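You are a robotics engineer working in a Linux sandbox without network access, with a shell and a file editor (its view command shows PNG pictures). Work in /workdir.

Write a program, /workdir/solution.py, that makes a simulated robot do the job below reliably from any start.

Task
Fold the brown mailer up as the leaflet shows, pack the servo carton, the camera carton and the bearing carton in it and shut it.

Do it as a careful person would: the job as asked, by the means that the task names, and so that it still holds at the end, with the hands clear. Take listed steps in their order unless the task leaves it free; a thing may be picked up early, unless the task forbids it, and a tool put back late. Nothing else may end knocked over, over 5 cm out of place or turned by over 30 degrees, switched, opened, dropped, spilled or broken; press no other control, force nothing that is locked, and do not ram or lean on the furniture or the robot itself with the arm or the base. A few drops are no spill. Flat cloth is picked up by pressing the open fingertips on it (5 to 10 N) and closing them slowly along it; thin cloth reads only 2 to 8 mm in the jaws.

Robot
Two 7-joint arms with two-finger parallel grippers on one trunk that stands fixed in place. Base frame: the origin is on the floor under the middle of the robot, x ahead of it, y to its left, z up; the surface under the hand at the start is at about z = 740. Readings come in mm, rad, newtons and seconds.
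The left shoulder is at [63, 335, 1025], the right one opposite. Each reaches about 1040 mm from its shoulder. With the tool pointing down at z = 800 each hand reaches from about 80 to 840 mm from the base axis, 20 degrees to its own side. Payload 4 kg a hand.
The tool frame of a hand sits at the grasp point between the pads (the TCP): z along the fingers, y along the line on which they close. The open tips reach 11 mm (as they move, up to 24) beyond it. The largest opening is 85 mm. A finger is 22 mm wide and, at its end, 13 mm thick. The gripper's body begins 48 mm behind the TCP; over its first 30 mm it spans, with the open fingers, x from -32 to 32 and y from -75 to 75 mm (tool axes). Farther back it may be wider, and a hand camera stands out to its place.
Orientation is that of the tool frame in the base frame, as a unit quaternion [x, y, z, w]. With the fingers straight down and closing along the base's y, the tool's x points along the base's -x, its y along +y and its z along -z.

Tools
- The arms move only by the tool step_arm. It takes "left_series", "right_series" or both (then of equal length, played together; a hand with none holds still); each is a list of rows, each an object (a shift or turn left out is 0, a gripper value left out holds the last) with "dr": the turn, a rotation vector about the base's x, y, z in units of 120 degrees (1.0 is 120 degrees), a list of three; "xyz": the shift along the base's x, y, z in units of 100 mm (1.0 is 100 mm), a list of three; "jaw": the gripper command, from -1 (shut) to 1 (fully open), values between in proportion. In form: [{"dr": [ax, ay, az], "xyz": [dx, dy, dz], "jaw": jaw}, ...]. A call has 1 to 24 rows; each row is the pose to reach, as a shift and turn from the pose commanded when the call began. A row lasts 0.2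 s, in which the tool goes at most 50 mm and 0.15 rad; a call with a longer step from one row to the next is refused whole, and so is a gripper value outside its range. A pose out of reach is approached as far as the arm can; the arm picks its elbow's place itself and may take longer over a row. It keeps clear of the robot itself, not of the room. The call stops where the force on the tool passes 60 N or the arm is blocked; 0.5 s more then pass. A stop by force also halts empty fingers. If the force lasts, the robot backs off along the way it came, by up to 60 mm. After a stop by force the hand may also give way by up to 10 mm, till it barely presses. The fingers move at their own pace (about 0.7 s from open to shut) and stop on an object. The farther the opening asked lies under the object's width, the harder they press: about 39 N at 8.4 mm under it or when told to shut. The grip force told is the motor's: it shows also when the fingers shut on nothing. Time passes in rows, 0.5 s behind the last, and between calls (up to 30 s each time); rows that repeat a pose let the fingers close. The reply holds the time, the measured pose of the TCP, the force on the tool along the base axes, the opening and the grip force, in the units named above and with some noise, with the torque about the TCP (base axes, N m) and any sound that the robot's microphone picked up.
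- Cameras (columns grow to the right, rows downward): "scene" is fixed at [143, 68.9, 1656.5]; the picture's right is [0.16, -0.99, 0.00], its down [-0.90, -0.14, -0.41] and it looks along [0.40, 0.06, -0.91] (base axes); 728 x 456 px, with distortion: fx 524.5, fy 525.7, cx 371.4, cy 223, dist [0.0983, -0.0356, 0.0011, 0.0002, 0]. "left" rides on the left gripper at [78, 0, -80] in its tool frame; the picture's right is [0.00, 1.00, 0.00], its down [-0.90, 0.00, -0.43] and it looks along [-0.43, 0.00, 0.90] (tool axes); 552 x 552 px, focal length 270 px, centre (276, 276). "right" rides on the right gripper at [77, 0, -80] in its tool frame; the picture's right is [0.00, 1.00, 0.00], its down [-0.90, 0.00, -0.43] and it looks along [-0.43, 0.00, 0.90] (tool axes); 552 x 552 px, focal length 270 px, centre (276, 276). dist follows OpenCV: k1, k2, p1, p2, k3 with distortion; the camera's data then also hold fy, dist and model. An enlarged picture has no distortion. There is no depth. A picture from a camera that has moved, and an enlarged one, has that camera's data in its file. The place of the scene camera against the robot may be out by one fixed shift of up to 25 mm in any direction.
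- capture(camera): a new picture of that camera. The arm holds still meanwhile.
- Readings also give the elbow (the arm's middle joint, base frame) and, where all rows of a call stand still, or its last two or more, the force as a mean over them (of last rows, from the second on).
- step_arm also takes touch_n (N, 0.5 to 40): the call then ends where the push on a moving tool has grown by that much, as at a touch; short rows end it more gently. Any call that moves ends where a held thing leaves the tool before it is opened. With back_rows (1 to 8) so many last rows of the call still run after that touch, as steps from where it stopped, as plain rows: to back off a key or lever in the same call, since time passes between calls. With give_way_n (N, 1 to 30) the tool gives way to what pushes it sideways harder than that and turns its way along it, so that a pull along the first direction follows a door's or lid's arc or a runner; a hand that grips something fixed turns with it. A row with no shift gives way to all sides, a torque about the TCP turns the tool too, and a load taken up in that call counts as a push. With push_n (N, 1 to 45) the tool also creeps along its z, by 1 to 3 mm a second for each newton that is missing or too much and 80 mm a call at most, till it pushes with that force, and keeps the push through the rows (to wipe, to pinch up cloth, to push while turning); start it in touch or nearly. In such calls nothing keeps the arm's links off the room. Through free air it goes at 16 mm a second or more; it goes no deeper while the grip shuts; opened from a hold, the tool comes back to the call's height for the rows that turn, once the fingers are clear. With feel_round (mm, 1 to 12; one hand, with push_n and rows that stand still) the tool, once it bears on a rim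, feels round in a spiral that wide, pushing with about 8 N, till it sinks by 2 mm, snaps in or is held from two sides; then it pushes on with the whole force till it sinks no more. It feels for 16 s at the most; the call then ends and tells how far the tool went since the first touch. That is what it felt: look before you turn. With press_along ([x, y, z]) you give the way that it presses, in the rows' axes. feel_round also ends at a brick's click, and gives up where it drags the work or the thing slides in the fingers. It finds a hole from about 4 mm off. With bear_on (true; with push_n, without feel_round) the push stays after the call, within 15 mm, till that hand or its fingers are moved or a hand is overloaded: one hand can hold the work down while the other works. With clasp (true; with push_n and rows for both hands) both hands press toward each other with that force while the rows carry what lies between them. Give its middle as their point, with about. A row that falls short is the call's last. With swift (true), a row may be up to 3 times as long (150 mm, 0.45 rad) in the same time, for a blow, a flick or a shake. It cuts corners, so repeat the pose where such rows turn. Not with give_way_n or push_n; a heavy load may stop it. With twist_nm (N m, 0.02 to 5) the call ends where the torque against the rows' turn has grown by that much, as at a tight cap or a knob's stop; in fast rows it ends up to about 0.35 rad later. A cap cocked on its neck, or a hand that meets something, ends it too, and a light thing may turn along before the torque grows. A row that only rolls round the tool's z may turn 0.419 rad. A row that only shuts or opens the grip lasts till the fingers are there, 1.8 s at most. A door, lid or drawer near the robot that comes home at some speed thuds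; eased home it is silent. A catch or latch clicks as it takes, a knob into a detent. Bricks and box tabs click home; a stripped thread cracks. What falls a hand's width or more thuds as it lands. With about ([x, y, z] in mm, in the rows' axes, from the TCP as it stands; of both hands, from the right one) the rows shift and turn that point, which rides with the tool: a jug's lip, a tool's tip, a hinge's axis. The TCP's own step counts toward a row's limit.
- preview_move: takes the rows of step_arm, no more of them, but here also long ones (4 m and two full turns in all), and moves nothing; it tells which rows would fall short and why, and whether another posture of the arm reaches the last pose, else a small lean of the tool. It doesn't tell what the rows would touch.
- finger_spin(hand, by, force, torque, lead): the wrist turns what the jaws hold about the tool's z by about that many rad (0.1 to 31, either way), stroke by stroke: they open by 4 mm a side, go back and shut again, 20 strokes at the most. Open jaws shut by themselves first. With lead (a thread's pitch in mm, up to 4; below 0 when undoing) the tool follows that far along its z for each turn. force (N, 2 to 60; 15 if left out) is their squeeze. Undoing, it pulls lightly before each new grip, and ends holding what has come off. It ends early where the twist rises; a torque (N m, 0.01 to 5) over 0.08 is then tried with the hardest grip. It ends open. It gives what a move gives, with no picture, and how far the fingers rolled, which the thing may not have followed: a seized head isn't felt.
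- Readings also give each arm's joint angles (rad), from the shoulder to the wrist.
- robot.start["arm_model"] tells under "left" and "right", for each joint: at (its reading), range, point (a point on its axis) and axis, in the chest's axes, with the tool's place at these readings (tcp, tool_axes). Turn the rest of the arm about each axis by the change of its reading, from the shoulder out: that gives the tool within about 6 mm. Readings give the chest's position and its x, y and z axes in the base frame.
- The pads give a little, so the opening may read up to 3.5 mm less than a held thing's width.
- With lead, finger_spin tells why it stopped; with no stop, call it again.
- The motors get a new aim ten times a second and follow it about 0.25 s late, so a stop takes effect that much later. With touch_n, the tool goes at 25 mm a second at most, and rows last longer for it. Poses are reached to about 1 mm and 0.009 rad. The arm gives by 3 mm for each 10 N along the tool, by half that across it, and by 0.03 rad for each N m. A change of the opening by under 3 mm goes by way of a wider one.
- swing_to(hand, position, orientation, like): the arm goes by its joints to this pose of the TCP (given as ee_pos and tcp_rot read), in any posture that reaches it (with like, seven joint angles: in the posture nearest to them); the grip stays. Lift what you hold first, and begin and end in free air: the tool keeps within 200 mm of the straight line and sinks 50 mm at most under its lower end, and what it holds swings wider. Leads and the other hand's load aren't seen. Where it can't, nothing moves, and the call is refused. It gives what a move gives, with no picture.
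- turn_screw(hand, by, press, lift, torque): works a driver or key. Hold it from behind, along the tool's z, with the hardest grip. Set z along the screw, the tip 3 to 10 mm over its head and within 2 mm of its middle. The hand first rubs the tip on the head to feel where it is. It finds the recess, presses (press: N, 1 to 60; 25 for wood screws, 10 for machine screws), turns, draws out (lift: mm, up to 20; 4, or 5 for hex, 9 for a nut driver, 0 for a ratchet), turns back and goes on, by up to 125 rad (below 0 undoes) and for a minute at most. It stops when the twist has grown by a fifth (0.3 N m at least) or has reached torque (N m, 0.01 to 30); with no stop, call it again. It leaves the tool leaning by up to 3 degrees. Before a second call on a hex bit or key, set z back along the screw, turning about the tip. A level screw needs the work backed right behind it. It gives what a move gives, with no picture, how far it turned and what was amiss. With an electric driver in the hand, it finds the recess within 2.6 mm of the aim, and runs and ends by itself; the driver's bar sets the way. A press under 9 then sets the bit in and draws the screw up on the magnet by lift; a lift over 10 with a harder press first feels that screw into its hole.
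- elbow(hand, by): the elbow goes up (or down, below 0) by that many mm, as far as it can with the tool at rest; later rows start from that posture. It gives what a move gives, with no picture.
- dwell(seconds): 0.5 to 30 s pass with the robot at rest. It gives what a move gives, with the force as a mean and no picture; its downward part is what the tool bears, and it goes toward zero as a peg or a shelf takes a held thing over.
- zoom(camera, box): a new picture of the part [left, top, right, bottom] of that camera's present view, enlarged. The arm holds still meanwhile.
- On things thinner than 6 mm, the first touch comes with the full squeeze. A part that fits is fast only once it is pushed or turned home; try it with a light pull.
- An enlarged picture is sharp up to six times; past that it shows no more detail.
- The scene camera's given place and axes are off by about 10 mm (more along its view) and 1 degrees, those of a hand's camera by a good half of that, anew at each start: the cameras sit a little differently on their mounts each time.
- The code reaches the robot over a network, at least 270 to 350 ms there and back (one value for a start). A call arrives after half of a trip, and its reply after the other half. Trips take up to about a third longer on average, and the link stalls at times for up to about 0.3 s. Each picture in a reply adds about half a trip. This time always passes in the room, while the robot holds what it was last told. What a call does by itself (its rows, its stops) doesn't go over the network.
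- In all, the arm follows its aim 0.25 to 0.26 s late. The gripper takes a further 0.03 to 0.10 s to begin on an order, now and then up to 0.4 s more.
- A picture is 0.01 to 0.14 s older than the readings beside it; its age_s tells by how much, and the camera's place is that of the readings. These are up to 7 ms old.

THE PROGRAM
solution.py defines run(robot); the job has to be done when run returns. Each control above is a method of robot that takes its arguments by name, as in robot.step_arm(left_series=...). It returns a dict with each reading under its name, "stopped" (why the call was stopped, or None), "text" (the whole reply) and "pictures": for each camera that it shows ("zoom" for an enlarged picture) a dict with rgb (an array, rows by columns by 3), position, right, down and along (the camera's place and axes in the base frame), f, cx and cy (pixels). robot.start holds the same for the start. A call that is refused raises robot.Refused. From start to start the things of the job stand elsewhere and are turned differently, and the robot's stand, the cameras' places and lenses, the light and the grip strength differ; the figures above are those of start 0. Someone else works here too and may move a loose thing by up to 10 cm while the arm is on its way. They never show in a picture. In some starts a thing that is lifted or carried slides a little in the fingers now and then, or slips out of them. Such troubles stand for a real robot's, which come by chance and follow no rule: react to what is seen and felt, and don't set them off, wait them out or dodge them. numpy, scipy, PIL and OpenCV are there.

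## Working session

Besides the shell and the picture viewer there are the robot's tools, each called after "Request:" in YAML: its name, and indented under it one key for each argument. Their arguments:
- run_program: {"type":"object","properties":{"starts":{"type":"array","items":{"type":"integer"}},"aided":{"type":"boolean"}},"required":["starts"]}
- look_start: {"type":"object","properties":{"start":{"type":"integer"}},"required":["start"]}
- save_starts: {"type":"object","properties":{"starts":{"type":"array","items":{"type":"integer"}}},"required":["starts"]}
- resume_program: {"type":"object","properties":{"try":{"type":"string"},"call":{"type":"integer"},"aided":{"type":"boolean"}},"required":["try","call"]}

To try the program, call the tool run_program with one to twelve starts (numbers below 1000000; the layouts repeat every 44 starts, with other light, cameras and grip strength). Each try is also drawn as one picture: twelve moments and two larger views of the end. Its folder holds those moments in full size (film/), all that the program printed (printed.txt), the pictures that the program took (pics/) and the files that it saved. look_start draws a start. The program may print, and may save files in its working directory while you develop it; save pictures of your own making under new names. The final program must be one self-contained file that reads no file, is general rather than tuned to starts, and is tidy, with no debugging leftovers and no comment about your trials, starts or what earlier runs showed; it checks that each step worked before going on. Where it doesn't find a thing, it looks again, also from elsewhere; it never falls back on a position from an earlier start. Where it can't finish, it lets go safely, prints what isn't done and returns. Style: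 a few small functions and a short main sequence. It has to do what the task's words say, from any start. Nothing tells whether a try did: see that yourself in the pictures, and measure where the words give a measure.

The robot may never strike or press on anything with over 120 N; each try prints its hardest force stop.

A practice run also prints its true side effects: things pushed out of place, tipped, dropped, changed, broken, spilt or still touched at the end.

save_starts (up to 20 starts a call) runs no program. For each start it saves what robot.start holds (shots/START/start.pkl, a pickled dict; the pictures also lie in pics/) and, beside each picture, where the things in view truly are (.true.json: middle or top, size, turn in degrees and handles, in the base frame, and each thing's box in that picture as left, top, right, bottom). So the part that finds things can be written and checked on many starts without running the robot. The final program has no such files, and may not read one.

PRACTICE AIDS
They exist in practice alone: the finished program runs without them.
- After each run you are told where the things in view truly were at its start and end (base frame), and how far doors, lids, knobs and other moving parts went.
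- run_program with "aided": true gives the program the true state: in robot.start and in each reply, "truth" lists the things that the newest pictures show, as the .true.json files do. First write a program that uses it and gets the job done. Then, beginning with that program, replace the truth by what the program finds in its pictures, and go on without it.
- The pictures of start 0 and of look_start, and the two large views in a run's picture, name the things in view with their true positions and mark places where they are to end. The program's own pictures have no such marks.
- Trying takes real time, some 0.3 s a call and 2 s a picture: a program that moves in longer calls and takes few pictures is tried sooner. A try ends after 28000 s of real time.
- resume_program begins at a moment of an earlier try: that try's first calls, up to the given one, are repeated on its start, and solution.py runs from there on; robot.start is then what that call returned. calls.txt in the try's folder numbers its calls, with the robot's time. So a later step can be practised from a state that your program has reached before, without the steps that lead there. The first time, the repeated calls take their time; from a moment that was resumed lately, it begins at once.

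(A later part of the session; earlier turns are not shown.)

Request:
run_program:
  starts: [1,2,3,4,5,6,8,10,11,14,29,33]
  aided: true

```text
start 1: the program ran to its end; ended at 1385 s after 637 calls; force stops 0; side effects: none; picture: runs/072_start1/film.png
truly, at the start (base frame, mm): brown mailer middle [362.0, 41.0, 741.0], turned -60.0 degrees; servo carton middle [616.0, -171.0, 750.0], turned -77.0 degrees; brown mailer inside top [365.0, 43.0, 742.0], turned -60.0 degrees; camera carton middle [364.0, -217.0, 748.0], turned 135.0 degrees; bearing carton middle [640.0, -253.0, 748.0], turned 41.0 degrees; blue plug middle [529.0, -435.0, 745.0], turned -90.0 degrees; blue plug middle [529.0, -495.0, 745.0], turned -90.0 degrees; blue lead middle [421.0, -465.0, 742.0]; red plug middle [529.0, -574.0, 746.0], turned -90.0 degrees; brown mailer right lid wing middle [552.0, 36.0, 741.0], turned to 0.0 degrees (shut 90.0, open 0.0); brown mailer lid middle [501.0, 122.0, 741.0], turned to -0.0 degrees (shut 90.0, open 0.0); brown mailer right inner wall middle [453.0, -117.0, 741.0], turned to -0.0 degrees (shut 90.0, open 0.0); brown mailer right back ear middle [484.0, -11.0, 741.0], turned to 0.0 degrees (shut 90.0, open 0.0); brown mailer tuck flap middle [568.0, 160.0, 741.0], turned to -0.0 degrees (shut 90.0, open 0.0); brown mailer back wall middle [432.0, 82.0, 741.0], turned to -0.0 degrees (shut 90.0, open 0.0); leaflet middle [800.0, 31.0, 873.0], turned -87.0 degrees
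truly, at the end (base frame, mm): claw link middle [345.0, 445.0, 757.0], turned -90.0 degrees; gear arm middle [410.0, 445.0, 757.0], turned -90.0 degrees; brown mailer right wall top middle [490.0, 21.0, 802.0], turned to 86.1 degrees (shut 90.0, open 0.0); pin cap middle [345.0, 368.0, 752.0], turned 90.0 degrees; pin cap middle [410.0, 368.0, 752.0], turned 90.0 degrees; brown mailer right front ear middle [462.0, 16.0, 770.0], turned to 89.4 degrees (shut 90.0, open 0.0); parts board middle [460.0, 420.0, 747.0], turned -90.0 degrees; brown mailer right lid wing middle [490.0, 29.0, 779.0], turned to 89.9 degrees (shut 90.0, open 0.0); brown mailer right outer wall middle [491.0, 19.0, 772.0], turned to 89.6 degrees (shut 90.0, open 0.0); brown mailer right inner wall middle [489.0, 25.0, 773.0], turned to 93.2 degrees (shut 90.0, open 0.0); right claw finger middle [532.0, 462.0, 764.0], turned -90.0 degrees; brown mailer lid middle [475.0, 104.0, 801.0], turned to 90.7 degrees (shut 90.0, open 0.0); brown mailer tuck flap middle [426.0, 95.0, 773.0], turned to 88.9 degrees (shut 90.0, open 0.0); brown mailer front wall middle [423.0, 94.0, 771.0], turned to 90.3 degrees (shut 90.0, open 0.0); gear cover middle [538.0, 378.0, 756.0], turned -90.0 degrees; thumb nut middle [580.0, 560.0, 748.0], turned 90.0 degrees
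truly, parts that move: brown mailer right lid wing turns from 90 (shut) to 0 (open) degrees: 0 at the start, 0 to 163.2 on the way, 89.9 at the end; brown mailer lid turns from 90 (shut) to 0 (open) degrees: -0 at the start, -0.3 to 90.8 on the way, 90.7 at the end; brown mailer right inner wall turns from 90 (shut) to 0 (open) degrees: -0 at the start, -0 to 127.6 on the way, 93.2 at the end; brown mailer right back ear turns from 90 (shut) to 0 (open) degrees: 0 at the start, -8.1 to 149.7 on the way, 89.5 at the end; brown mailer tuck flap turns from 90 (shut) to 0 (open) degrees: -0 at the start, -36.3 to 117.9 on the way, 88.9 at the end; brown mailer back wall turns from 90 (shut) to 0 (open) degrees: -0 at the start, -0.1 to 142 on the way, 90 at the end; brown mailer right front ear turns from 90 (shut) to 0 (open) degrees: -0 at the start, -6.8 to 146.3 on the way, 89.4 at the end; brown mailer right outer wall turns from 90 (shut) to 0 (open) degrees: -0 at the start, -2.4 to 90.6 on the way, 89.6 at the end
slide_aside: the mailer has been moved
The mailer is folded, packed and shut.

start 2: the program ran to its end; ended at 1338 s after 633 calls; force stops 1, the hardest at 60 N; side effects: none; picture: runs/072_start2/film.png
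truly, at the start (base frame, mm): brown mailer middle [415.0, 163.0, 741.0], turned -108.0 degrees; servo carton middle [644.0, -120.0, 750.0], turned 96.0 degrees; brown mailer inside top [419.0, 162.0, 742.0], turned -108.0 degrees; camera carton middle [384.0, -97.0, 748.0], turned 70.0 degrees; bearing carton middle [513.0, -91.0, 748.0], turned -13.0 degrees; brown mailer right inner wall middle [357.0, -10.0, 741.0], turned to -0.0 degrees (shut 90.0, open 0.0); brown mailer left outer wall middle [452.0, 275.0, 741.0], turned to -0.0 degrees (shut 90.0, open 0.0); brown mailer left wall top middle [462.0, 306.0, 741.0], turned to -0.0 degrees (shut 90.0, open 0.0); brown mailer left back ear middle [524.0, 239.0, 741.0], turned to 0.0 degrees (shut 90.0, open 0.0); brown mailer right back ear middle [457.0, 37.0, 741.0], turned to 0.0 degrees (shut 90.0, open 0.0); brown mailer right wall top middle [367.0, 20.0, 741.0], turned to -0.0 degrees (shut 90.0, open 0.0); brown mailer left inner wall middle [472.0, 337.0, 741.0], turned to -0.0 degrees (shut 90.0, open 0.0); brown mailer right lid wing middle [537.0, 18.0, 741.0], turned to 0.0 degrees (shut 90.0, open 0.0); brown mailer left front ear middle [372.0, 290.0, 741.0], turned to -0.0 degrees (shut 90.0, open 0.0); brown mailer right outer wall middle [378.0, 52.0, 741.0], turned to -0.0 degrees (shut 90.0, open 0.0); brown mailer back wall middle [492.0, 138.0, 741.0], turned to -0.0 degrees (shut 90.0, open 0.0)
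truly, at the end (base frame, mm): brown mailer middle [477.0, 161.0, 741.0], turned -79.0 degrees; pin cap middle [345.0, 468.0, 752.0], turned 90.0 degrees; pin cap middle [410.0, 468.0, 752.0], turned 90.0 degrees; claw link middle [345.0, 545.0, 757.0], turned -90.0 degrees; gear arm middle [410.0, 545.0, 757.0], turned -90.0 degrees; parts board middle [460.0, 520.0, 747.0], turned -90.0 degrees; brown mailer right wall top middle [492.0, 78.0, 802.0], turned to 88.8 degrees (shut 90.0, open 0.0); gear cover middle [538.0, 478.0, 756.0], turned -90.0 degrees; brown mailer right front ear middle [464.0, 73.0, 770.0], turned to 89.5 degrees (shut 90.0, open 0.0); right claw finger middle [532.0, 562.0, 764.0], turned -90.0 degrees; brown mailer right outer wall middle [493.0, 75.0, 772.0], turned to 89.5 degrees (shut 90.0, open 0.0); brown mailer left wall top middle [461.0, 244.0, 802.0], turned to 83.7 degrees (shut 90.0, open 0.0); brown mailer right lid wing middle [493.0, 85.0, 778.0], turned to 89.4 degrees (shut 90.0, open 0.0); brown mailer right inner wall middle [492.0, 81.0, 772.0], turned to 90.5 degrees (shut 90.0, open 0.0); brown mailer left outer wall middle [461.0, 247.0, 772.0], turned to 89.6 degrees (shut 90.0, open 0.0); brown mailer left front ear middle [434.0, 239.0, 770.0], turned to 89.5 degrees (shut 90.0, open 0.0)
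truly, parts that move: brown mailer right inner wall turns from 90 (shut) to 0 (open) degrees: -0 at the start, -0 to 127.1 on the way, 90.5 at the end; brown mailer left outer wall turns from 90 (shut) to 0 (open) degrees: -0 at the start, -0.1 to 90.5 on the way, 89.6 at the end; brown mailer left wall top turns from 90 (shut) to 0 (open) degrees: -0 at the start, -2.8 to 87.7 on the way, 83.7 at the end; brown mailer left back ear turns from 90 (shut) to 0 (open) degrees: 0 at the start, -1 to 148 on the way, 91.1 at the end; brown mailer right back ear turns from 90 (shut) to 0 (open) degrees: 0 at the start, -8.4 to 148.3 on the way, 89.5 at the end; brown mailer right wall top turns from 90 (shut) to 0 (open) degrees: -0 at the start, -2.8 to 90.5 on the way, 88.8 at the end; brown mailer left inner wall turns from 90 (shut) to 0 (open) degrees: -0 at the start, -0 to 128 on the way, 95.6 at the end; brown mailer right lid wing turns from 90 (shut) to 0 (open) degrees: 0 at the start, 0 to 163 on the way, 89.4 at the end
the camera carton stays in the middle, so the next one will lie on it
The mailer is folded, packed and shut.

start 3: the program ran to its end; ended at 1354 s after 609 calls; force stops 0; side effects: none; picture: runs/072_start3/film.png
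truly, at the start (base frame, mm): brown mailer middle [441.0, 123.0, 741.0], turned -100.0 degrees; servo carton middle [483.0, -199.0, 750.0], turned -113.0 degrees; brown mailer inside top [445.0, 122.0, 743.0], turned -100.0 degrees; camera carton middle [531.0, -108.0, 748.0], turned 179.0 degrees; bearing carton middle [656.0, -165.0, 748.0], turned 37.0 degrees; blue plug middle [529.0, -385.0, 745.0], turned -90.0 degrees; brown mailer front wall middle [361.0, 137.0, 741.0], turned to 0.0 degrees (shut 90.0, open 0.0); brown mailer back wall middle [522.0, 109.0, 741.0], turned to 0.0 degrees (shut 90.0, open 0.0); brown mailer left outer wall middle [462.0, 239.0, 741.0], turned to -0.0 degrees (shut 90.0, open 0.0); blue lead middle [421.0, -415.0, 742.0]; brown mailer left front ear middle [381.0, 242.0, 741.0], turned to -0.0 degrees (shut 90.0, open 0.0); brown mailer left back ear middle [539.0, 214.0, 741.0], turned to 0.0 degrees (shut 90.0, open 0.0); brown mailer left wall top middle [468.0, 271.0, 741.0], turned to 0.0 degrees (shut 90.0, open 0.0); brown mailer right outer wall middle [421.0, 7.0, 741.0], turned to 0.0 degrees (shut 90.0, open 0.0); blue plug middle [529.0, -445.0, 745.0], turned -90.0 degrees; brown mailer right front ear middle [344.0, 32.0, 741.0], turned to -0.0 degrees (shut 90.0, open 0.0)
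truly, at the end (base frame, mm): brown mailer middle [471.0, 146.0, 741.0], turned -77.0 degrees; claw link middle [345.0, 495.0, 757.0], turned -90.0 degrees; gear arm middle [410.0, 495.0, 757.0], turned -90.0 degrees; pin cap middle [345.0, 418.0, 752.0], turned 90.0 degrees; pin cap middle [410.0, 418.0, 752.0], turned 90.0 degrees; parts board middle [460.0, 470.0, 747.0], turned -90.0 degrees; brown mailer right wall top middle [490.0, 64.0, 802.0], turned to 86.7 degrees (shut 90.0, open 0.0); brown mailer right front ear middle [462.0, 57.0, 770.0], turned to 89.4 degrees (shut 90.0, open 0.0); right claw finger middle [532.0, 512.0, 764.0], turned -90.0 degrees; gear cover middle [538.0, 428.0, 756.0], turned -90.0 degrees; brown mailer right lid wing middle [489.0, 71.0, 778.0], turned to 91.1 degrees (shut 90.0, open 0.0); brown mailer right outer wall middle [491.0, 61.0, 772.0], turned to 89.6 degrees (shut 90.0, open 0.0); brown mailer right inner wall middle [490.0, 67.0, 773.0], turned to 92.6 degrees (shut 90.0, open 0.0); brown mailer left wall top middle [451.0, 228.0, 802.0], turned to 88.5 degrees (shut 90.0, open 0.0); brown mailer lid middle [471.0, 146.0, 800.0], turned to 90.7 degrees (shut 90.0, open 0.0); brown mailer front wall middle [421.0, 134.0, 771.0], turned to 89.3 degrees (shut 90.0, open 0.0)
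truly, parts that move: brown mailer front wall turns from 90 (shut) to 0 (open) degrees: 0 at the start, 0 to 143.5 on the way, 89.3 at the end; brown mailer back wall turns from 90 (shut) to 0 (open) degrees: 0 at the start, -0.1 to 92.4 on the way, 91 at the end; brown mailer left outer wall turns from 90 (shut) to 0 (open) degrees: -0 at the start, -0.1 to 90.6 on the way, 89.5 at the end; brown mailer left front ear turns from 90 (shut) to 0 (open) degrees: -0 at the start, -10.5 to 146.8 on the way, 89.4 at the end; brown mailer left back ear turns from 90 (shut) to 0 (open) degrees: 0 at the start, -1 to 149.2 on the way, 91.1 at the end; brown mailer left wall top turns from 90 (shut) to 0 (open) degrees: 0 at the start, -3.1 to 90 on the way, 88.5 at the end; brown mailer right outer wall turns from 90 (shut) to 0 (open) degrees: 0 at the start, -4.6 to 90.6 on the way, 89.6 at the end; brown mailer right front ear turns from 90 (shut) to 0 (open) degrees: -0 at the start, -10.5 to 149.9 on the way, 89.4 at the end
The mailer is folded, packed and shut.

start 4: the program ran to its end; ended at 1461 s after 685 calls; force stops 0; side effects: none; picture: runs/072_start4/film.png
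truly, at the start (base frame, mm): brown mailer middle [341.0, 227.0, 741.0], turned -120.0 degrees; servo carton middle [385.0, -72.0, 750.0], turned 44.0 degrees; brown mailer inside top [344.0, 225.0, 742.0], turned -120.0 degrees; camera carton middle [481.0, -74.0, 748.0], turned 68.0 degrees; bearing carton middle [609.0, -19.0, 748.0], turned -126.0 degrees; gear cover middle [488.0, 528.0, 756.0], turned -90.0 degrees; brown mailer left inner wall middle [433.0, 385.0, 741.0], turned to -0.0 degrees (shut 90.0, open 0.0); right claw finger middle [482.0, 612.0, 764.0], turned -90.0 degrees; brown mailer left wall top middle [417.0, 357.0, 741.0], turned to -0.0 degrees (shut 90.0, open 0.0); leaflet middle [747.0, 261.0, 873.0], turned -94.0 degrees; parts board middle [410.0, 570.0, 747.0], turned -90.0 degrees; brown mailer left back ear middle [464.0, 279.0, 741.0], turned to 0.0 degrees (shut 90.0, open 0.0); brown mailer left outer wall middle [400.0, 329.0, 741.0], turned to -0.0 degrees (shut 90.0, open 0.0); pin cap middle [360.0, 518.0, 752.0], turned 90.0 degrees; brown mailer left lid wing middle [531.0, 231.0, 741.0], turned to 0.0 degrees (shut 90.0, open 0.0); gear arm middle [360.0, 595.0, 757.0], turned -90.0 degrees
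truly, at the end (base frame, mm): brown mailer middle [471.0, 146.0, 741.0], turned -81.0 degrees; pin cap middle [360.0, 518.0, 752.0], turned 90.0 degrees; pin cap middle [295.0, 518.0, 752.0], turned 90.0 degrees; brown mailer right wall top middle [485.0, 63.0, 802.0], turned to 88.2 degrees (shut 90.0, open 0.0); gear arm middle [360.0, 595.0, 757.0], turned -90.0 degrees; gear cover middle [488.0, 528.0, 756.0], turned -90.0 degrees; parts board middle [410.0, 570.0, 747.0], turned -90.0 degrees; claw link middle [295.0, 595.0, 757.0], turned -90.0 degrees; brown mailer right front ear middle [457.0, 58.0, 769.0], turned to 89.5 degrees (shut 90.0, open 0.0); brown mailer right outer wall middle [485.0, 60.0, 772.0], turned to 89.5 degrees (shut 90.0, open 0.0); brown mailer right lid wing middle [486.0, 70.0, 778.0], turned to 89.9 degrees (shut 90.0, open 0.0); right claw finger middle [482.0, 612.0, 764.0], turned -90.0 degrees; brown mailer right inner wall middle [484.0, 66.0, 772.0], turned to 91.1 degrees (shut 90.0, open 0.0); brown mailer left wall top middle [457.0, 230.0, 802.0], turned to 84.2 degrees (shut 90.0, open 0.0); brown mailer lid middle [473.0, 147.0, 800.0], turned to 92.7 degrees (shut 90.0, open 0.0); brown mailer front wall middle [421.0, 138.0, 771.0], turned to 91.2 degrees (shut 90.0, open 0.0)
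truly, parts that move: brown mailer left inner wall turns from 90 (shut) to 0 (open) degrees: -0 at the start, -0 to 127.6 on the way, 95.1 at the end; brown mailer left wall top turns from 90 (shut) to 0 (open) degrees: -0 at the start, -2.9 to 88.4 on the way, 84.2 at the end; brown mailer left back ear turns from 90 (shut) to 0 (open) degrees: 0 at the start, -1 to 151 on the way, 90.2 at the end; brown mailer left outer wall turns from 90 (shut) to 0 (open) degrees: -0 at the start, -0.1 to 90.6 on the way, 89.6 at the end; brown mailer left lid wing turns from 90 (shut) to 0 (open) degrees: 0 at the start, 0 to 166.3 on the way, 92.1 at the end; brown mailer left front ear turns from 90 (shut) to 0 (open) degrees: -0 at the start, -12.4 to 155.5 on the way, 89.5 at the end; brown mailer back wall turns from 90 (shut) to 0 (open) degrees: -0 at the start, -0.1 to 92.4 on the way, 89.3 at the end; brown mailer lid turns from 90 (shut) to 0 (open) degrees: -0 at the start, -0.4 to 92.9 on the way, 92.7 at the end
put_in: the camera carton is not in the fingers
the camera carton stays in the middle, so the next one will lie on it
The mailer is folded, packed and shut.

start 5: the program ran to its end; ended at 1308 s after 618 calls; force stops 0; side effects: none; picture: runs/072_start5/film.png
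truly, at the start (base frame, mm): brown mailer middle [410.0, 283.0, 741.0], turned -107.0 degrees; servo carton middle [442.0, -26.0, 750.0], turned -147.0 degrees; brown mailer inside top [413.0, 282.0, 742.0], turned -107.0 degrees; camera carton middle [710.0, -7.0, 748.0], turned 25.0 degrees; bearing carton middle [563.0, 28.0, 748.0], turned -55.0 degrees; brown mailer left back ear middle [517.0, 362.0, 741.0], turned to 0.0 degrees (shut 90.0, open 0.0); brown mailer left outer wall middle [444.0, 396.0, 741.0], turned to -0.0 degrees (shut 90.0, open 0.0); brown mailer left wall top middle [453.0, 427.0, 741.0], turned to -0.0 degrees (shut 90.0, open 0.0); brown mailer left lid wing middle [594.0, 332.0, 741.0], turned to 0.0 degrees (shut 90.0, open 0.0); brown mailer left inner wall middle [462.0, 458.0, 741.0], turned to -0.0 degrees (shut 90.0, open 0.0); brown mailer back wall middle [488.0, 260.0, 741.0], turned to -0.0 degrees (shut 90.0, open 0.0); brown mailer lid middle [564.0, 237.0, 741.0], turned to -0.0 degrees (shut 90.0, open 0.0); brown mailer left front ear middle [364.0, 408.0, 741.0], turned to -0.0 degrees (shut 90.0, open 0.0); brown mailer front wall middle [332.0, 307.0, 741.0], turned to 0.0 degrees (shut 90.0, open 0.0); gear cover middle [538.0, 578.0, 756.0], turned -90.0 degrees; brown mailer tuck flap middle [638.0, 214.0, 741.0], turned to -0.0 degrees (shut 90.0, open 0.0)
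truly, at the end (base frame, mm): pin cap middle [345.0, 568.0, 752.0], turned 90.0 degrees; pin cap middle [410.0, 568.0, 752.0], turned 90.0 degrees; brown mailer left wall top middle [494.0, 292.0, 802.0], turned to 83.5 degrees (shut 90.0, open 0.0); claw link middle [345.0, 645.0, 757.0], turned -90.0 degrees; brown mailer left front ear middle [465.0, 288.0, 770.0], turned to 89.4 degrees (shut 90.0, open 0.0); brown mailer left outer wall middle [494.0, 295.0, 772.0], turned to 89.6 degrees (shut 90.0, open 0.0); blue lead middle [421.0, -265.0, 742.0]; brown mailer left inner wall middle [495.0, 289.0, 773.0], turned to 95.8 degrees (shut 90.0, open 0.0); parts board middle [460.0, 620.0, 747.0], turned -90.0 degrees; gear cover middle [538.0, 578.0, 756.0], turned -90.0 degrees; brown mailer right wall top middle [514.0, 124.0, 802.0], turned to 85.4 degrees (shut 90.0, open 0.0); blue plug middle [529.0, -235.0, 745.0], turned -90.0 degrees; brown mailer right front ear middle [485.0, 121.0, 770.0], turned to 89.4 degrees (shut 90.0, open 0.0); brown mailer right outer wall middle [515.0, 122.0, 772.0], turned to 89.6 degrees (shut 90.0, open 0.0); brown mailer right lid wing middle [514.0, 132.0, 778.0], turned to 92.2 degrees (shut 90.0, open 0.0); brown mailer right inner wall middle [514.0, 128.0, 773.0], turned to 93.9 degrees (shut 90.0, open 0.0)
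truly, parts that move: brown mailer left back ear turns from 90 (shut) to 0 (open) degrees: 0 at the start, -0.9 to 150.8 on the way, 89.4 at the end; brown mailer left outer wall turns from 90 (shut) to 0 (open) degrees: -0 at the start, -0.1 to 90.6 on the way, 89.6 at the end; brown mailer left wall top turns from 90 (shut) to 0 (open) degrees: -0 at the start, -3.5 to 87.7 on the way, 83.5 at the end; brown mailer left lid wing turns from 90 (shut) to 0 (open) degrees: 0 at the start, 0 to 163.3 on the way, 89.8 at the end; brown mailer left inner wall turns from 90 (shut) to 0 (open) degrees: -0 at the start, -0 to 128.7 on the way, 95.8 at the end; brown mailer back wall turns from 90 (shut) to 0 (open) degrees: -0 at the start, -0.1 to 92.4 on the way, 90.9 at the end; brown mailer lid turns from 90 (shut) to 0 (open) degrees: -0 at the start, -1 to 91 on the way, 90.9 at the end; brown mailer left front ear turns from 90 (shut) to 0 (open) degrees: -0 at the start, -13.4 to 152.9 on the way, 89.4 at the end
The mailer is folded, packed and shut.

start 6: the program ran to its end; ended at 1359 s after 607 calls; force stops 0; side effects: none; picture: runs/072_start6/film.png
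truly, at the start (base frame, mm): brown mailer middle [476.0, 219.0, 741.0], turned -91.0 degrees; servo carton middle [699.0, -88.0, 750.0], turned 88.0 degrees; brown mailer inside top [480.0, 219.0, 742.0], turned -91.0 degrees; camera carton middle [507.0, -50.0, 748.0], turned -112.0 degrees; bearing carton middle [627.0, 29.0, 748.0], turned -56.0 degrees; brown mailer left outer wall middle [479.0, 336.0, 741.0], turned to -0.0 degrees (shut 90.0, open 0.0); brown mailer back wall middle [558.0, 217.0, 741.0], turned to -0.0 degrees (shut 90.0, open 0.0); brown mailer front wall middle [395.0, 221.0, 741.0], turned to 0.0 degrees (shut 90.0, open 0.0); brown mailer left back ear middle [559.0, 323.0, 741.0], turned to 0.0 degrees (shut 90.0, open 0.0); brown mailer left front ear middle [399.0, 327.0, 741.0], turned to -0.0 degrees (shut 90.0, open 0.0); brown mailer left wall top middle [480.0, 369.0, 741.0], turned to -0.0 degrees (shut 90.0, open 0.0); brown mailer left inner wall middle [481.0, 401.0, 741.0], turned to -0.0 degrees (shut 90.0, open 0.0); brown mailer right outer wall middle [473.0, 101.0, 741.0], turned to -0.0 degrees (shut 90.0, open 0.0); brown mailer right back ear middle [554.0, 110.0, 741.0], turned to 0.0 degrees (shut 90.0, open 0.0); brown mailer lid middle [638.0, 215.0, 741.0], turned to -0.0 degrees (shut 90.0, open 0.0); brown mailer right front ear middle [394.0, 114.0, 741.0], turned to -0.0 degrees (shut 90.0, open 0.0)
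truly, at the end (base frame, mm): pin cap middle [445.0, 568.0, 752.0], turned 90.0 degrees; brown mailer left wall top middle [499.0, 287.0, 802.0], turned to 88.6 degrees (shut 90.0, open 0.0); pin cap middle [510.0, 568.0, 752.0], turned 90.0 degrees; claw link middle [445.0, 645.0, 757.0], turned -90.0 degrees; brown mailer left front ear middle [470.0, 285.0, 770.0], turned to 89.4 degrees (shut 90.0, open 0.0); brown mailer left outer wall middle [499.0, 290.0, 772.0], turned to 89.6 degrees (shut 90.0, open 0.0); brown mailer left lid wing middle [500.0, 279.0, 778.0], turned to 91.5 degrees (shut 90.0, open 0.0); brown mailer right wall top middle [510.0, 118.0, 802.0], turned to 87.3 degrees (shut 90.0, open 0.0); brown mailer left inner wall middle [499.0, 284.0, 772.0], turned to 90.7 degrees (shut 90.0, open 0.0); brown mailer right front ear middle [481.0, 116.0, 770.0], turned to 89.4 degrees (shut 90.0, open 0.0); gear arm middle [510.0, 645.0, 757.0], turned -90.0 degrees; brown mailer right outer wall middle [510.0, 115.0, 772.0], turned to 89.6 degrees (shut 90.0, open 0.0); blue lead middle [521.0, -265.0, 742.0]; brown mailer right lid wing middle [510.0, 126.0, 778.0], turned to 90.9 degrees (shut 90.0, open 0.0); brown mailer right inner wall middle [510.0, 122.0, 773.0], turned to 92.0 degrees (shut 90.0, open 0.0); parts board middle [560.0, 620.0, 747.0], turned -90.0 degrees
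truly, parts that move: brown mailer left outer wall turns from 90 (shut) to 0 (open) degrees: -0 at the start, -0.1 to 90.8 on the way, 89.6 at the end; brown mailer back wall turns from 90 (shut) to 0 (open) degrees: -0 at the start, -0.1 to 92.4 on the way, 91.1 at the end; brown mailer front wall turns from 90 (shut) to 0 (open) degrees: 0 at the start, 0 to 141.5 on the way, 89.2 at the end; brown mailer left back ear turns from 90 (shut) to 0 (open) degrees: 0 at the start, -1 to 146.9 on the way, 90.1 at the end; brown mailer left front ear turns from 90 (shut) to 0 (open) degrees: -0 at the start, -6.6 to 151.9 on the way, 89.4 at the end; brown mailer left wall top turns from 90 (shut) to 0 (open) degrees: -0 at the start, -2.8 to 89.8 on the way, 88.6 at the end; brown mailer left inner wall turns from 90 (shut) to 0 (open) degrees: -0 at the start, -0 to 126.9 on the way, 90.7 at the end; brown mailer right outer wall turns from 90 (shut) to 0 (open) degrees: -0 at the start, -6 to 90.5 on the way, 89.6 at the end
The mailer is folded, packed and shut.

start 8: the program ran to its end; ended at 1399 s after 662 calls; force stops 0; side effects: none; picture: runs/072_start8/film.png
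truly, at the start (base frame, mm): brown mailer middle [328.0, 199.0, 741.0], turned -113.0 degrees; servo carton middle [623.0, -79.0, 750.0], turned 13.0 degrees; brown mailer inside top [331.0, 198.0, 742.0], turned -113.0 degrees; camera carton middle [506.0, -87.0, 748.0], turned -2.0 degrees; bearing carton middle [594.0, -4.0, 748.0], turned 97.0 degrees; brown mailer left back ear middle [443.0, 266.0, 741.0], turned to 0.0 degrees (shut 90.0, open 0.0); brown mailer left lid wing middle [516.0, 228.0, 741.0], turned to 0.0 degrees (shut 90.0, open 0.0); brown mailer left inner wall middle [399.0, 368.0, 741.0], turned to -0.0 degrees (shut 90.0, open 0.0); brown mailer left wall top middle [386.0, 338.0, 741.0], turned to -0.0 degrees (shut 90.0, open 0.0); brown mailer left outer wall middle [373.0, 307.0, 741.0], turned to -0.0 degrees (shut 90.0, open 0.0); gear cover middle [488.0, 528.0, 756.0], turned -90.0 degrees; leaflet middle [740.0, 181.0, 873.0], turned -91.0 degrees; brown mailer lid middle [477.0, 136.0, 741.0], turned to -0.0 degrees (shut 90.0, open 0.0); brown mailer back wall middle [403.0, 167.0, 741.0], turned to -0.0 degrees (shut 90.0, open 0.0); pin cap middle [360.0, 518.0, 752.0], turned 90.0 degrees; brown mailer left front ear middle [295.0, 328.0, 741.0], turned to -0.0 degrees (shut 90.0, open 0.0)
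truly, at the end (base frame, mm): brown mailer middle [472.0, 137.0, 741.0], turned -83.0 degrees; pin cap middle [360.0, 518.0, 752.0], turned 90.0 degrees; pin cap middle [295.0, 518.0, 752.0], turned 90.0 degrees; brown mailer right wall top middle [483.0, 53.0, 802.0], turned to 85.5 degrees (shut 90.0, open 0.0); gear arm middle [360.0, 595.0, 757.0], turned -90.0 degrees; gear cover middle [488.0, 528.0, 756.0], turned -90.0 degrees; parts board middle [410.0, 570.0, 747.0], turned -90.0 degrees; claw link middle [295.0, 595.0, 757.0], turned -90.0 degrees; brown mailer right front ear middle [454.0, 49.0, 770.0], turned to 89.4 degrees (shut 90.0, open 0.0); brown mailer right lid wing middle [483.0, 60.0, 778.0], turned to 89.9 degrees (shut 90.0, open 0.0); brown mailer right outer wall middle [483.0, 50.0, 772.0], turned to 89.6 degrees (shut 90.0, open 0.0); brown mailer right inner wall middle [483.0, 56.0, 773.0], turned to 93.8 degrees (shut 90.0, open 0.0); right claw finger middle [482.0, 612.0, 764.0], turned -90.0 degrees; brown mailer lid middle [472.0, 137.0, 800.0], turned to 91.0 degrees (shut 90.0, open 0.0); brown mailer left wall top middle [462.0, 221.0, 802.0], turned to 84.7 degrees (shut 90.0, open 0.0); brown mailer front wall middle [421.0, 130.0, 771.0], turned to 89.3 degrees (shut 90.0, open 0.0)
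truly, parts that move: brown mailer left back ear turns from 90 (shut) to 0 (open) degrees: 0 at the start, -0.9 to 151.3 on the way, 91.1 at the end; brown mailer left lid wing turns from 90 (shut) to 0 (open) degrees: 0 at the start, 0 to 165.8 on the way, 91.2 at the end; brown mailer left inner wall turns from 90 (shut) to 0 (open) degrees: -0 at the start, -0 to 127.4 on the way, 94.6 at the end; brown mailer left wall top turns from 90 (shut) to 0 (open) degrees: -0 at the start, -3 to 88.1 on the way, 84.7 at the end; brown mailer left outer wall turns from 90 (shut) to 0 (open) degrees: -0 at the start, -0 to 90.6 on the way, 89.6 at the end; brown mailer lid turns from 90 (shut) to 0 (open) degrees: -0 at the start, -0.2 to 91.2 on the way, 91 at the end; brown mailer back wall turns from 90 (shut) to 0 (open) degrees: -0 at the start, -0.1 to 92.4 on the way, 91.1 at the end; brown mailer left front ear turns from 90 (shut) to 0 (open) degrees: -0 at the start, -12.8 to 149.2 on the way, 89.4 at the end
The mailer is folded, packed and shut.

start 10: the program ran to its end; ended at 1353 s after 637 calls; force stops 0; side effects: none; picture: runs/072_start10/film.png
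truly, at the start (base frame, mm): brown mailer middle [310.0, 168.0, 741.0], turned -88.0 degrees; servo carton middle [544.0, 12.0, 750.0], turned 102.0 degrees; brown mailer inside top [314.0, 169.0, 742.0], turned -88.0 degrees; camera carton middle [411.0, -66.0, 748.0], turned -138.0 degrees; bearing carton middle [492.0, -67.0, 748.0], turned 83.0 degrees; brown mailer left lid wing middle [468.0, 275.0, 741.0], turned to 0.0 degrees (shut 90.0, open 0.0); brown mailer right inner wall middle [317.0, -14.0, 741.0], turned to -0.0 degrees (shut 90.0, open 0.0); brown mailer left back ear middle [385.0, 278.0, 741.0], turned to 0.0 degrees (shut 90.0, open 0.0); brown mailer lid middle [471.0, 175.0, 741.0], turned to -0.0 degrees (shut 90.0, open 0.0); blue plug middle [478.0, -285.0, 745.0], turned -90.0 degrees; brown mailer right back ear middle [394.0, 65.0, 741.0], turned to 0.0 degrees (shut 90.0, open 0.0); brown mailer right wall top middle [316.0, 18.0, 741.0], turned to -0.0 degrees (shut 90.0, open 0.0); brown mailer right lid wing middle [476.0, 76.0, 741.0], turned to 0.0 degrees (shut 90.0, open 0.0); brown mailer tuck flap middle [548.0, 178.0, 741.0], turned to -0.0 degrees (shut 90.0, open 0.0); brown mailer back wall middle [391.0, 172.0, 741.0], turned to -0.0 degrees (shut 90.0, open 0.0); brown mailer right outer wall middle [315.0, 51.0, 741.0], turned to -0.0 degrees (shut 90.0, open 0.0)
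truly, at the end (base frame, mm): brown mailer middle [498.0, 196.0, 741.0], turned -83.0 degrees; pin cap middle [360.0, 518.0, 752.0], turned 90.0 degrees; pin cap middle [295.0, 518.0, 752.0], turned 90.0 degrees; gear arm middle [360.0, 595.0, 757.0], turned -90.0 degrees; gear cover middle [488.0, 528.0, 756.0], turned -90.0 degrees; parts board middle [410.0, 570.0, 747.0], turned -90.0 degrees; claw link middle [295.0, 595.0, 757.0], turned -90.0 degrees; brown mailer left wall top middle [489.0, 280.0, 802.0], turned to 85.1 degrees (shut 90.0, open 0.0); right claw finger middle [482.0, 612.0, 764.0], turned -90.0 degrees; brown mailer left front ear middle [460.0, 276.0, 770.0], turned to 89.4 degrees (shut 90.0, open 0.0); brown mailer right wall top middle [508.0, 112.0, 802.0], turned to 86.9 degrees (shut 90.0, open 0.0); brown mailer left outer wall middle [488.0, 283.0, 772.0], turned to 89.6 degrees (shut 90.0, open 0.0); brown mailer left lid wing middle [491.0, 273.0, 777.0], turned to 89.1 degrees (shut 90.0, open 0.0); brown mailer left inner wall middle [489.0, 277.0, 773.0], turned to 94.2 degrees (shut 90.0, open 0.0); brown mailer right front ear middle [479.0, 109.0, 770.0], turned to 89.4 degrees (shut 90.0, open 0.0); blue plug middle [478.0, -285.0, 745.0], turned -90.0 degrees
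truly, parts that move: brown mailer left lid wing turns from 90 (shut) to 0 (open) degrees: 0 at the start, 0 to 161.9 on the way, 89.1 at the end; brown mailer right inner wall turns from 90 (shut) to 0 (open) degrees: -0 at the start, -0 to 127.8 on the way, 92.4 at the end; brown mailer left back ear turns from 90 (shut) to 0 (open) degrees: 0 at the start, -1 to 145.5 on the way, 90 at the end; brown mailer lid turns from 90 (shut) to 0 (open) degrees: -0 at the start, -0.5 to 91.7 on the way, 91.7 at the end; brown mailer right back ear turns from 90 (shut) to 0 (open) degrees: 0 at the start, -9.1 to 148.9 on the way, 89.5 at the end; brown mailer right wall top turns from 90 (shut) to 0 (open) degrees: -0 at the start, -3.6 to 89.8 on the way, 86.9 at the end; brown mailer right lid wing turns from 90 (shut) to 0 (open) degrees: 0 at the start, 0 to 163.2 on the way, 89.6 at the end; brown mailer tuck flap turns from 90 (shut) to 0 (open) degrees: -0 at the start, -37 to 113.6 on the way, 87.8 at the end
the camera carton stays in the middle, so the next one will lie on it
The mailer is folded, packed and shut.

start 11: the program ran to its end; ended at 1684 s after 753 calls; force stops 0; side effects: none; picture: runs/072_start11/film.png
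truly, at the start (base frame, mm): brown mailer middle [430.0, 94.0, 741.0], turned 93.0 degrees; servo carton middle [550.0, -186.0, 750.0], turned 18.0 degrees; brown mailer inside top [426.0, 94.0, 742.0], turned 93.0 degrees; camera carton middle [359.0, -189.0, 748.0], turned -173.0 degrees; bearing carton middle [459.0, -183.0, 748.0], turned -26.0 degrees; blue lead middle [471.0, -415.0, 742.0]; blue plug middle [578.0, -385.0, 745.0], turned -90.0 degrees; blue plug middle [578.0, -445.0, 745.0], turned -90.0 degrees; brown mailer front wall middle [512.0, 98.0, 741.0], turned to 0.0 degrees (shut 90.0, open 0.0); brown mailer right outer wall middle [425.0, 211.0, 741.0], turned to -0.0 degrees (shut 90.0, open 0.0); red plug middle [579.0, -524.0, 746.0], turned -90.0 degrees; brown mailer right front ear middle [505.0, 204.0, 741.0], turned to -0.0 degrees (shut 90.0, open 0.0); brown mailer back wall middle [349.0, 90.0, 741.0], turned to 0.0 degrees (shut 90.0, open 0.0); brown mailer right wall top middle [423.0, 244.0, 741.0], turned to -0.0 degrees (shut 90.0, open 0.0); brown mailer right back ear middle [346.0, 196.0, 741.0], turned to 0.0 degrees (shut 90.0, open 0.0); brown mailer right inner wall middle [422.0, 276.0, 741.0], turned to -0.0 degrees (shut 90.0, open 0.0)
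truly, at the end (base frame, mm): brown mailer middle [391.0, 107.0, 741.0], turned -67.0 degrees; servo carton middle [430.0, 61.0, 753.0], turned 23.0 degrees; camera carton middle [373.0, 132.0, 750.0], turned -152.0 degrees; bearing carton middle [404.0, 94.0, 750.0], turned 25.0 degrees; brown mailer right lid wing middle [425.0, 37.0, 822.0], turned to 88.7 degrees (shut 90.0, open 0.0); brown mailer tuck flap middle [354.0, 92.0, 862.0], turned to 66.4 degrees (shut 90.0, open 0.0); brown mailer right wall top middle [423.0, 29.0, 802.0], turned to 84.1 degrees (shut 90.0, open 0.0); claw link middle [395.0, 495.0, 757.0], turned -90.0 degrees; pin cap middle [395.0, 418.0, 752.0], turned 90.0 degrees; brown mailer right front ear middle [394.0, 17.0, 772.0], turned to 89.4 degrees (shut 90.0, open 0.0); gear arm middle [460.0, 495.0, 757.0], turned -90.0 degrees; brown mailer lid middle [410.0, 115.0, 837.0], turned to 49.3 degrees (shut 90.0, open 0.0); brown mailer right outer wall middle [425.0, 27.0, 772.0], turned to 89.5 degrees (shut 90.0, open 0.0); pin cap middle [460.0, 418.0, 752.0], turned 90.0 degrees; parts board middle [510.0, 470.0, 747.0], turned -90.0 degrees; brown mailer front wall middle [340.0, 86.0, 771.0], turned to 83.3 degrees (shut 90.0, open 0.0)
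truly, parts that move: brown mailer front wall turns from 90 (shut) to 0 (open) degrees: 0 at the start, 0 to 142.5 on the way, 83.3 at the end; brown mailer right outer wall turns from 90 (shut) to 0 (open) degrees: -0 at the start, -1.4 to 90.5 on the way, 89.5 at the end; brown mailer right front ear turns from 90 (shut) to 0 (open) degrees: -0 at the start, -8.4 to 142.5 on the way, 89.4 at the end; brown mailer back wall turns from 90 (shut) to 0 (open) degrees: 0 at the start, -0.1 to 92 on the way, 85.6 at the end; brown mailer right wall top turns from 90 (shut) to 0 (open) degrees: -0 at the start, -3.7 to 90 on the way, 84.1 at the end; brown mailer right back ear turns from 90 (shut) to 0 (open) degrees: 0 at the start, -7.3 to 150.2 on the way, 89.4 at the end; brown mailer right inner wall turns from 90 (shut) to 0 (open) degrees: -0 at the start, -0 to 126.9 on the way, 95.2 at the end; brown mailer left inner wall turns from 90 (shut) to 0 (open) degrees: -0 at the start, -0 to 125.3 on the way, 95.4 at the end
the camera carton stays in the middle, so the next one will lie on it
shut: the lid crease stands at 73 degrees
shut: the lid crease stands at 74 degrees
shut: the lid crease stands at 72 degrees
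shut: the lid crease stands at 76 degrees
shut: the lid crease stands at 50 degrees
Not done: 24 shut, 25 square_ends

start 14: the program ran to its end; ended at 1459 s after 677 calls; force stops 0; side effects: none; picture: runs/072_start14/film.png
truly, at the start (base frame, mm): brown mailer middle [423.0, 299.0, 741.0], turned -109.0 degrees; servo carton middle [405.0, -16.0, 750.0], turned -57.0 degrees; brown mailer inside top [427.0, 298.0, 742.0], turned -109.0 degrees; camera carton middle [483.0, -92.0, 748.0], turned 90.0 degrees; bearing carton middle [542.0, -15.0, 748.0], turned 90.0 degrees; gear cover middle [538.0, 578.0, 756.0], turned -90.0 degrees; brown mailer left inner wall middle [484.0, 472.0, 741.0], turned to -0.0 degrees (shut 90.0, open 0.0); brown mailer left wall top middle [473.0, 441.0, 741.0], turned to -0.0 degrees (shut 90.0, open 0.0); pin cap middle [410.0, 568.0, 752.0], turned 90.0 degrees; brown mailer left outer wall middle [462.0, 410.0, 741.0], turned to -0.0 degrees (shut 90.0, open 0.0); brown mailer left back ear middle [534.0, 373.0, 741.0], turned to 0.0 degrees (shut 90.0, open 0.0); parts board middle [460.0, 620.0, 747.0], turned -90.0 degrees; right claw finger middle [532.0, 662.0, 764.0], turned -90.0 degrees; brown mailer left front ear middle [383.0, 426.0, 741.0], turned to -0.0 degrees (shut 90.0, open 0.0); gear arm middle [410.0, 645.0, 757.0], turned -90.0 degrees; pin cap middle [345.0, 568.0, 752.0], turned 90.0 degrees
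truly, at the end (base frame, mm): brown mailer middle [496.0, 191.0, 741.0], turned -83.0 degrees; pin cap middle [345.0, 568.0, 752.0], turned 90.0 degrees; brown mailer left wall top middle [486.0, 275.0, 802.0], turned to 84.7 degrees (shut 90.0, open 0.0); claw link middle [345.0, 645.0, 757.0], turned -90.0 degrees; parts board middle [460.0, 620.0, 747.0], turned -90.0 degrees; brown mailer right wall top middle [507.0, 108.0, 802.0], turned to 82.6 degrees (shut 90.0, open 0.0); blue lead middle [421.0, -265.0, 742.0]; gear cover middle [538.0, 578.0, 756.0], turned -90.0 degrees; brown mailer left front ear middle [457.0, 272.0, 770.0], turned to 89.4 degrees (shut 90.0, open 0.0); brown mailer left outer wall middle [485.0, 278.0, 772.0], turned to 89.6 degrees (shut 90.0, open 0.0); brown mailer left lid wing middle [487.0, 268.0, 778.0], turned to 90.5 degrees (shut 90.0, open 0.0); brown mailer left inner wall middle [486.0, 272.0, 773.0], turned to 94.6 degrees (shut 90.0, open 0.0); brown mailer right front ear middle [478.0, 104.0, 770.0], turned to 89.4 degrees (shut 90.0, open 0.0); blue plug middle [529.0, -235.0, 745.0], turned -90.0 degrees; brown mailer right outer wall middle [507.0, 105.0, 772.0], turned to 89.6 degrees (shut 90.0, open 0.0); brown mailer right lid wing middle [506.0, 115.0, 778.0], turned to 89.9 degrees (shut 90.0, open 0.0)
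truly, parts that move: brown mailer left inner wall turns from 90 (shut) to 0 (open) degrees: -0 at the start, -0 to 126.9 on the way, 94.6 at the end; brown mailer left wall top turns from 90 (shut) to 0 (open) degrees: -0 at the start, -3 to 88.6 on the way, 84.7 at the end; brown mailer left outer wall turns from 90 (shut) to 0 (open) degrees: -0 at the start, -0 to 90.6 on the way, 89.6 at the end; brown mailer left back ear turns from 90 (shut) to 0 (open) degrees: 0 at the start, -1 to 147 on the way, 89.4 at the end; brown mailer left front ear turns from 90 (shut) to 0 (open) degrees: -0 at the start, -6.5 to 147.4 on the way, 89.4 at the end; brown mailer front wall turns from 90 (shut) to 0 (open) degrees: 0 at the start, 0 to 141 on the way, 89.5 at the end; brown mailer right outer wall turns from 90 (shut) to 0 (open) degrees: -0 at the start, -2.4 to 90.5 on the way, 89.6 at the end; brown mailer right back ear turns from 90 (shut) to 0 (open) degrees: 0 at the start, -7.6 to 147.6 on the way, 89.5 at the end
the camera carton stays in the middle, so the next one will lie on it
The mailer is folded, packed and shut.

start 29: the program ran to its end; ended at 1362 s after 604 calls; force stops 0; side effects: none; picture: runs/072_start29/film.png
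truly, at the start (base frame, mm): brown mailer middle [532.0, 154.0, 741.0], turned -168.0 degrees; servo carton middle [631.0, -133.0, 750.0], turned -45.0 degrees; brown mailer inside top [533.0, 150.0, 742.0], turned -168.0 degrees; camera carton middle [621.0, -231.0, 748.0], turned 53.0 degrees; bearing carton middle [714.0, -181.0, 748.0], turned 63.0 degrees; brown mailer front wall middle [515.0, 234.0, 741.0], turned to 0.0 degrees (shut 90.0, open 0.0); brown mailer right front ear middle [411.0, 211.0, 741.0], turned to -0.0 degrees (shut 90.0, open 0.0); brown mailer tuck flap middle [581.0, -79.0, 741.0], turned to -0.0 degrees (shut 90.0, open 0.0); brown mailer right outer wall middle [417.0, 130.0, 741.0], turned to -0.0 degrees (shut 90.0, open 0.0); brown mailer left front ear middle [620.0, 255.0, 741.0], turned to -0.0 degrees (shut 90.0, open 0.0); brown mailer right wall top middle [385.0, 123.0, 741.0], turned to -0.0 degrees (shut 90.0, open 0.0); brown mailer right lid wing middle [468.0, -25.0, 741.0], turned to 0.0 degrees (shut 90.0, open 0.0); brown mailer left outer wall middle [647.0, 179.0, 741.0], turned to -0.0 degrees (shut 90.0, open 0.0); pin cap middle [510.0, 418.0, 752.0], turned 90.0 degrees; brown mailer back wall middle [549.0, 74.0, 741.0], turned to -0.0 degrees (shut 90.0, open 0.0); pin cap middle [445.0, 418.0, 752.0], turned 90.0 degrees
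truly, at the end (base frame, mm): brown mailer middle [467.0, 154.0, 741.0], turned -80.0 degrees; claw link middle [445.0, 495.0, 757.0], turned -90.0 degrees; pin cap middle [445.0, 418.0, 752.0], turned 90.0 degrees; brown mailer right wall top middle [481.0, 71.0, 802.0], turned to 85.0 degrees (shut 90.0, open 0.0); gear arm middle [510.0, 495.0, 757.0], turned -90.0 degrees; pin cap middle [510.0, 418.0, 752.0], turned 90.0 degrees; brown mailer right front ear middle [453.0, 66.0, 770.0], turned to 89.5 degrees (shut 90.0, open 0.0); brown mailer right outer wall middle [482.0, 68.0, 772.0], turned to 89.6 degrees (shut 90.0, open 0.0); brown mailer right lid wing middle [482.0, 78.0, 778.0], turned to 89.9 degrees (shut 90.0, open 0.0); brown mailer right inner wall middle [480.0, 74.0, 773.0], turned to 94.3 degrees (shut 90.0, open 0.0); brown mailer left wall top middle [452.0, 237.0, 802.0], turned to 84.8 degrees (shut 90.0, open 0.0); parts board middle [560.0, 470.0, 747.0], turned -90.0 degrees; brown mailer lid middle [468.0, 154.0, 800.0], turned to 92.3 degrees (shut 90.0, open 0.0); brown mailer left outer wall middle [452.0, 240.0, 772.0], turned to 89.6 degrees (shut 90.0, open 0.0); brown mailer left front ear middle [424.0, 232.0, 770.0], turned to 89.5 degrees (shut 90.0, open 0.0); brown mailer front wall middle [416.0, 146.0, 771.0], turned to 90.6 degrees (shut 90.0, open 0.0)
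truly, parts that move: brown mailer front wall turns from 90 (shut) to 0 (open) degrees: 0 at the start, 0 to 143.4 on the way, 90.6 at the end; brown mailer right front ear turns from 90 (shut) to 0 (open) degrees: -0 at the start, -12.5 to 150.6 on the way, 89.5 at the end; brown mailer tuck flap turns from 90 (shut) to 0 (open) degrees: -0 at the start, -35.5 to 117.3 on the way, 87.2 at the end; brown mailer right outer wall turns from 90 (shut) to 0 (open) degrees: -0 at the start, -4.6 to 90.5 on the way, 89.6 at the end; brown mailer left front ear turns from 90 (shut) to 0 (open) degrees: -0 at the start, -10.4 to 149.6 on the way, 89.5 at the end; brown mailer right wall top turns from 90 (shut) to 0 (open) degrees: -0 at the start, -2.9 to 90.3 on the way, 85 at the end; brown mailer right lid wing turns from 90 (shut) to 0 (open) degrees: 0 at the start, -1.3 to 162.4 on the way, 89.9 at the end; brown mailer left outer wall turns from 90 (shut) to 0 (open) degrees: -0 at the start, -0 to 90.5 on the way, 89.6 at the end
The mailer is folded, packed and shut.

start 33: the program ran to its end; ended at 1355 s after 628 calls; force stops 0; side effects: none; picture: runs/072_start33/film.png
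truly, at the start (base frame, mm): brown mailer middle [380.0, 164.0, 741.0], turned -53.0 degrees; servo carton middle [588.0, 31.0, 750.0], turned 139.0 degrees; brown mailer inside top [383.0, 167.0, 742.0], turned -53.0 degrees; camera carton middle [274.0, -95.0, 748.0], turned -125.0 degrees; bearing carton middle [418.0, -82.0, 748.0], turned -117.0 degrees; brown mailer lid middle [508.0, 262.0, 741.0], turned to -0.0 degrees (shut 90.0, open 0.0); blue plug middle [478.0, -285.0, 745.0], turned -90.0 degrees; brown mailer tuck flap middle [570.0, 308.0, 741.0], turned to -0.0 degrees (shut 90.0, open 0.0); brown mailer left lid wing middle [449.0, 341.0, 741.0], turned to 0.0 degrees (shut 90.0, open 0.0); brown mailer back wall middle [445.0, 214.0, 741.0], turned to -0.0 degrees (shut 90.0, open 0.0); brown mailer right lid wing middle [569.0, 183.0, 741.0], turned to 0.0 degrees (shut 90.0, open 0.0); brown mailer left back ear middle [379.0, 297.0, 741.0], turned to 0.0 degrees (shut 90.0, open 0.0); blue plug middle [478.0, -345.0, 745.0], turned -90.0 degrees; brown mailer right back ear middle [508.0, 128.0, 741.0], turned to 0.0 degrees (shut 90.0, open 0.0); leaflet middle [762.0, 244.0, 873.0], turned -93.0 degrees; brown mailer right inner wall middle [490.0, 19.0, 741.0], turned to -0.0 degrees (shut 90.0, open 0.0)
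truly, at the end (base frame, mm): brown mailer middle [496.0, 198.0, 741.0], turned -82.0 degrees; pin cap middle [360.0, 518.0, 752.0], turned 90.0 degrees; pin cap middle [295.0, 518.0, 752.0], turned 90.0 degrees; gear arm middle [360.0, 595.0, 757.0], turned -90.0 degrees; gear cover middle [488.0, 528.0, 756.0], turned -90.0 degrees; parts board middle [410.0, 570.0, 747.0], turned -90.0 degrees; claw link middle [295.0, 595.0, 757.0], turned -90.0 degrees; brown mailer left wall top middle [485.0, 282.0, 802.0], turned to 85.7 degrees (shut 90.0, open 0.0); right claw finger middle [482.0, 612.0, 764.0], turned -90.0 degrees; brown mailer left front ear middle [456.0, 278.0, 770.0], turned to 89.4 degrees (shut 90.0, open 0.0); brown mailer right wall top middle [508.0, 114.0, 802.0], turned to 86.9 degrees (shut 90.0, open 0.0); brown mailer left outer wall middle [485.0, 284.0, 772.0], turned to 89.6 degrees (shut 90.0, open 0.0); brown mailer left inner wall middle [485.0, 278.0, 773.0], turned to 93.6 degrees (shut 90.0, open 0.0); brown mailer right front ear middle [479.0, 110.0, 770.0], turned to 89.4 degrees (shut 90.0, open 0.0); blue plug middle [478.0, -285.0, 745.0], turned -90.0 degrees; blue lead middle [371.0, -315.0, 742.0]
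truly, parts that move: brown mailer lid turns from 90 (shut) to 0 (open) degrees: -0 at the start, -0.2 to 91.3 on the way, 90.9 at the end; brown mailer tuck flap turns from 90 (shut) to 0 (open) degrees: -0 at the start, -35.3 to 114.4 on the way, 88.7 at the end; brown mailer left lid wing turns from 90 (shut) to 0 (open) degrees: 0 at the start, 0 to 162.5 on the way, 89.2 at the end; brown mailer back wall turns from 90 (shut) to 0 (open) degrees: -0 at the start, -0.1 to 142.2 on the way, 91.2 at the end; brown mailer right lid wing turns from 90 (shut) to 0 (open) degrees: 0 at the start, 0 to 162.1 on the way, 89.4 at the end; brown mailer left back ear turns from 90 (shut) to 0 (open) degrees: 0 at the start, -1.1 to 146.4 on the way, 90.7 at the end; brown mailer right back ear turns from 90 (shut) to 0 (open) degrees: 0 at the start, -8.6 to 147.9 on the way, 89.5 at the end; brown mailer right inner wall turns from 90 (shut) to 0 (open) degrees: -0 at the start, -0 to 129.1 on the way, 92.4 at the end
The mailer is folded, packed and shut.
```

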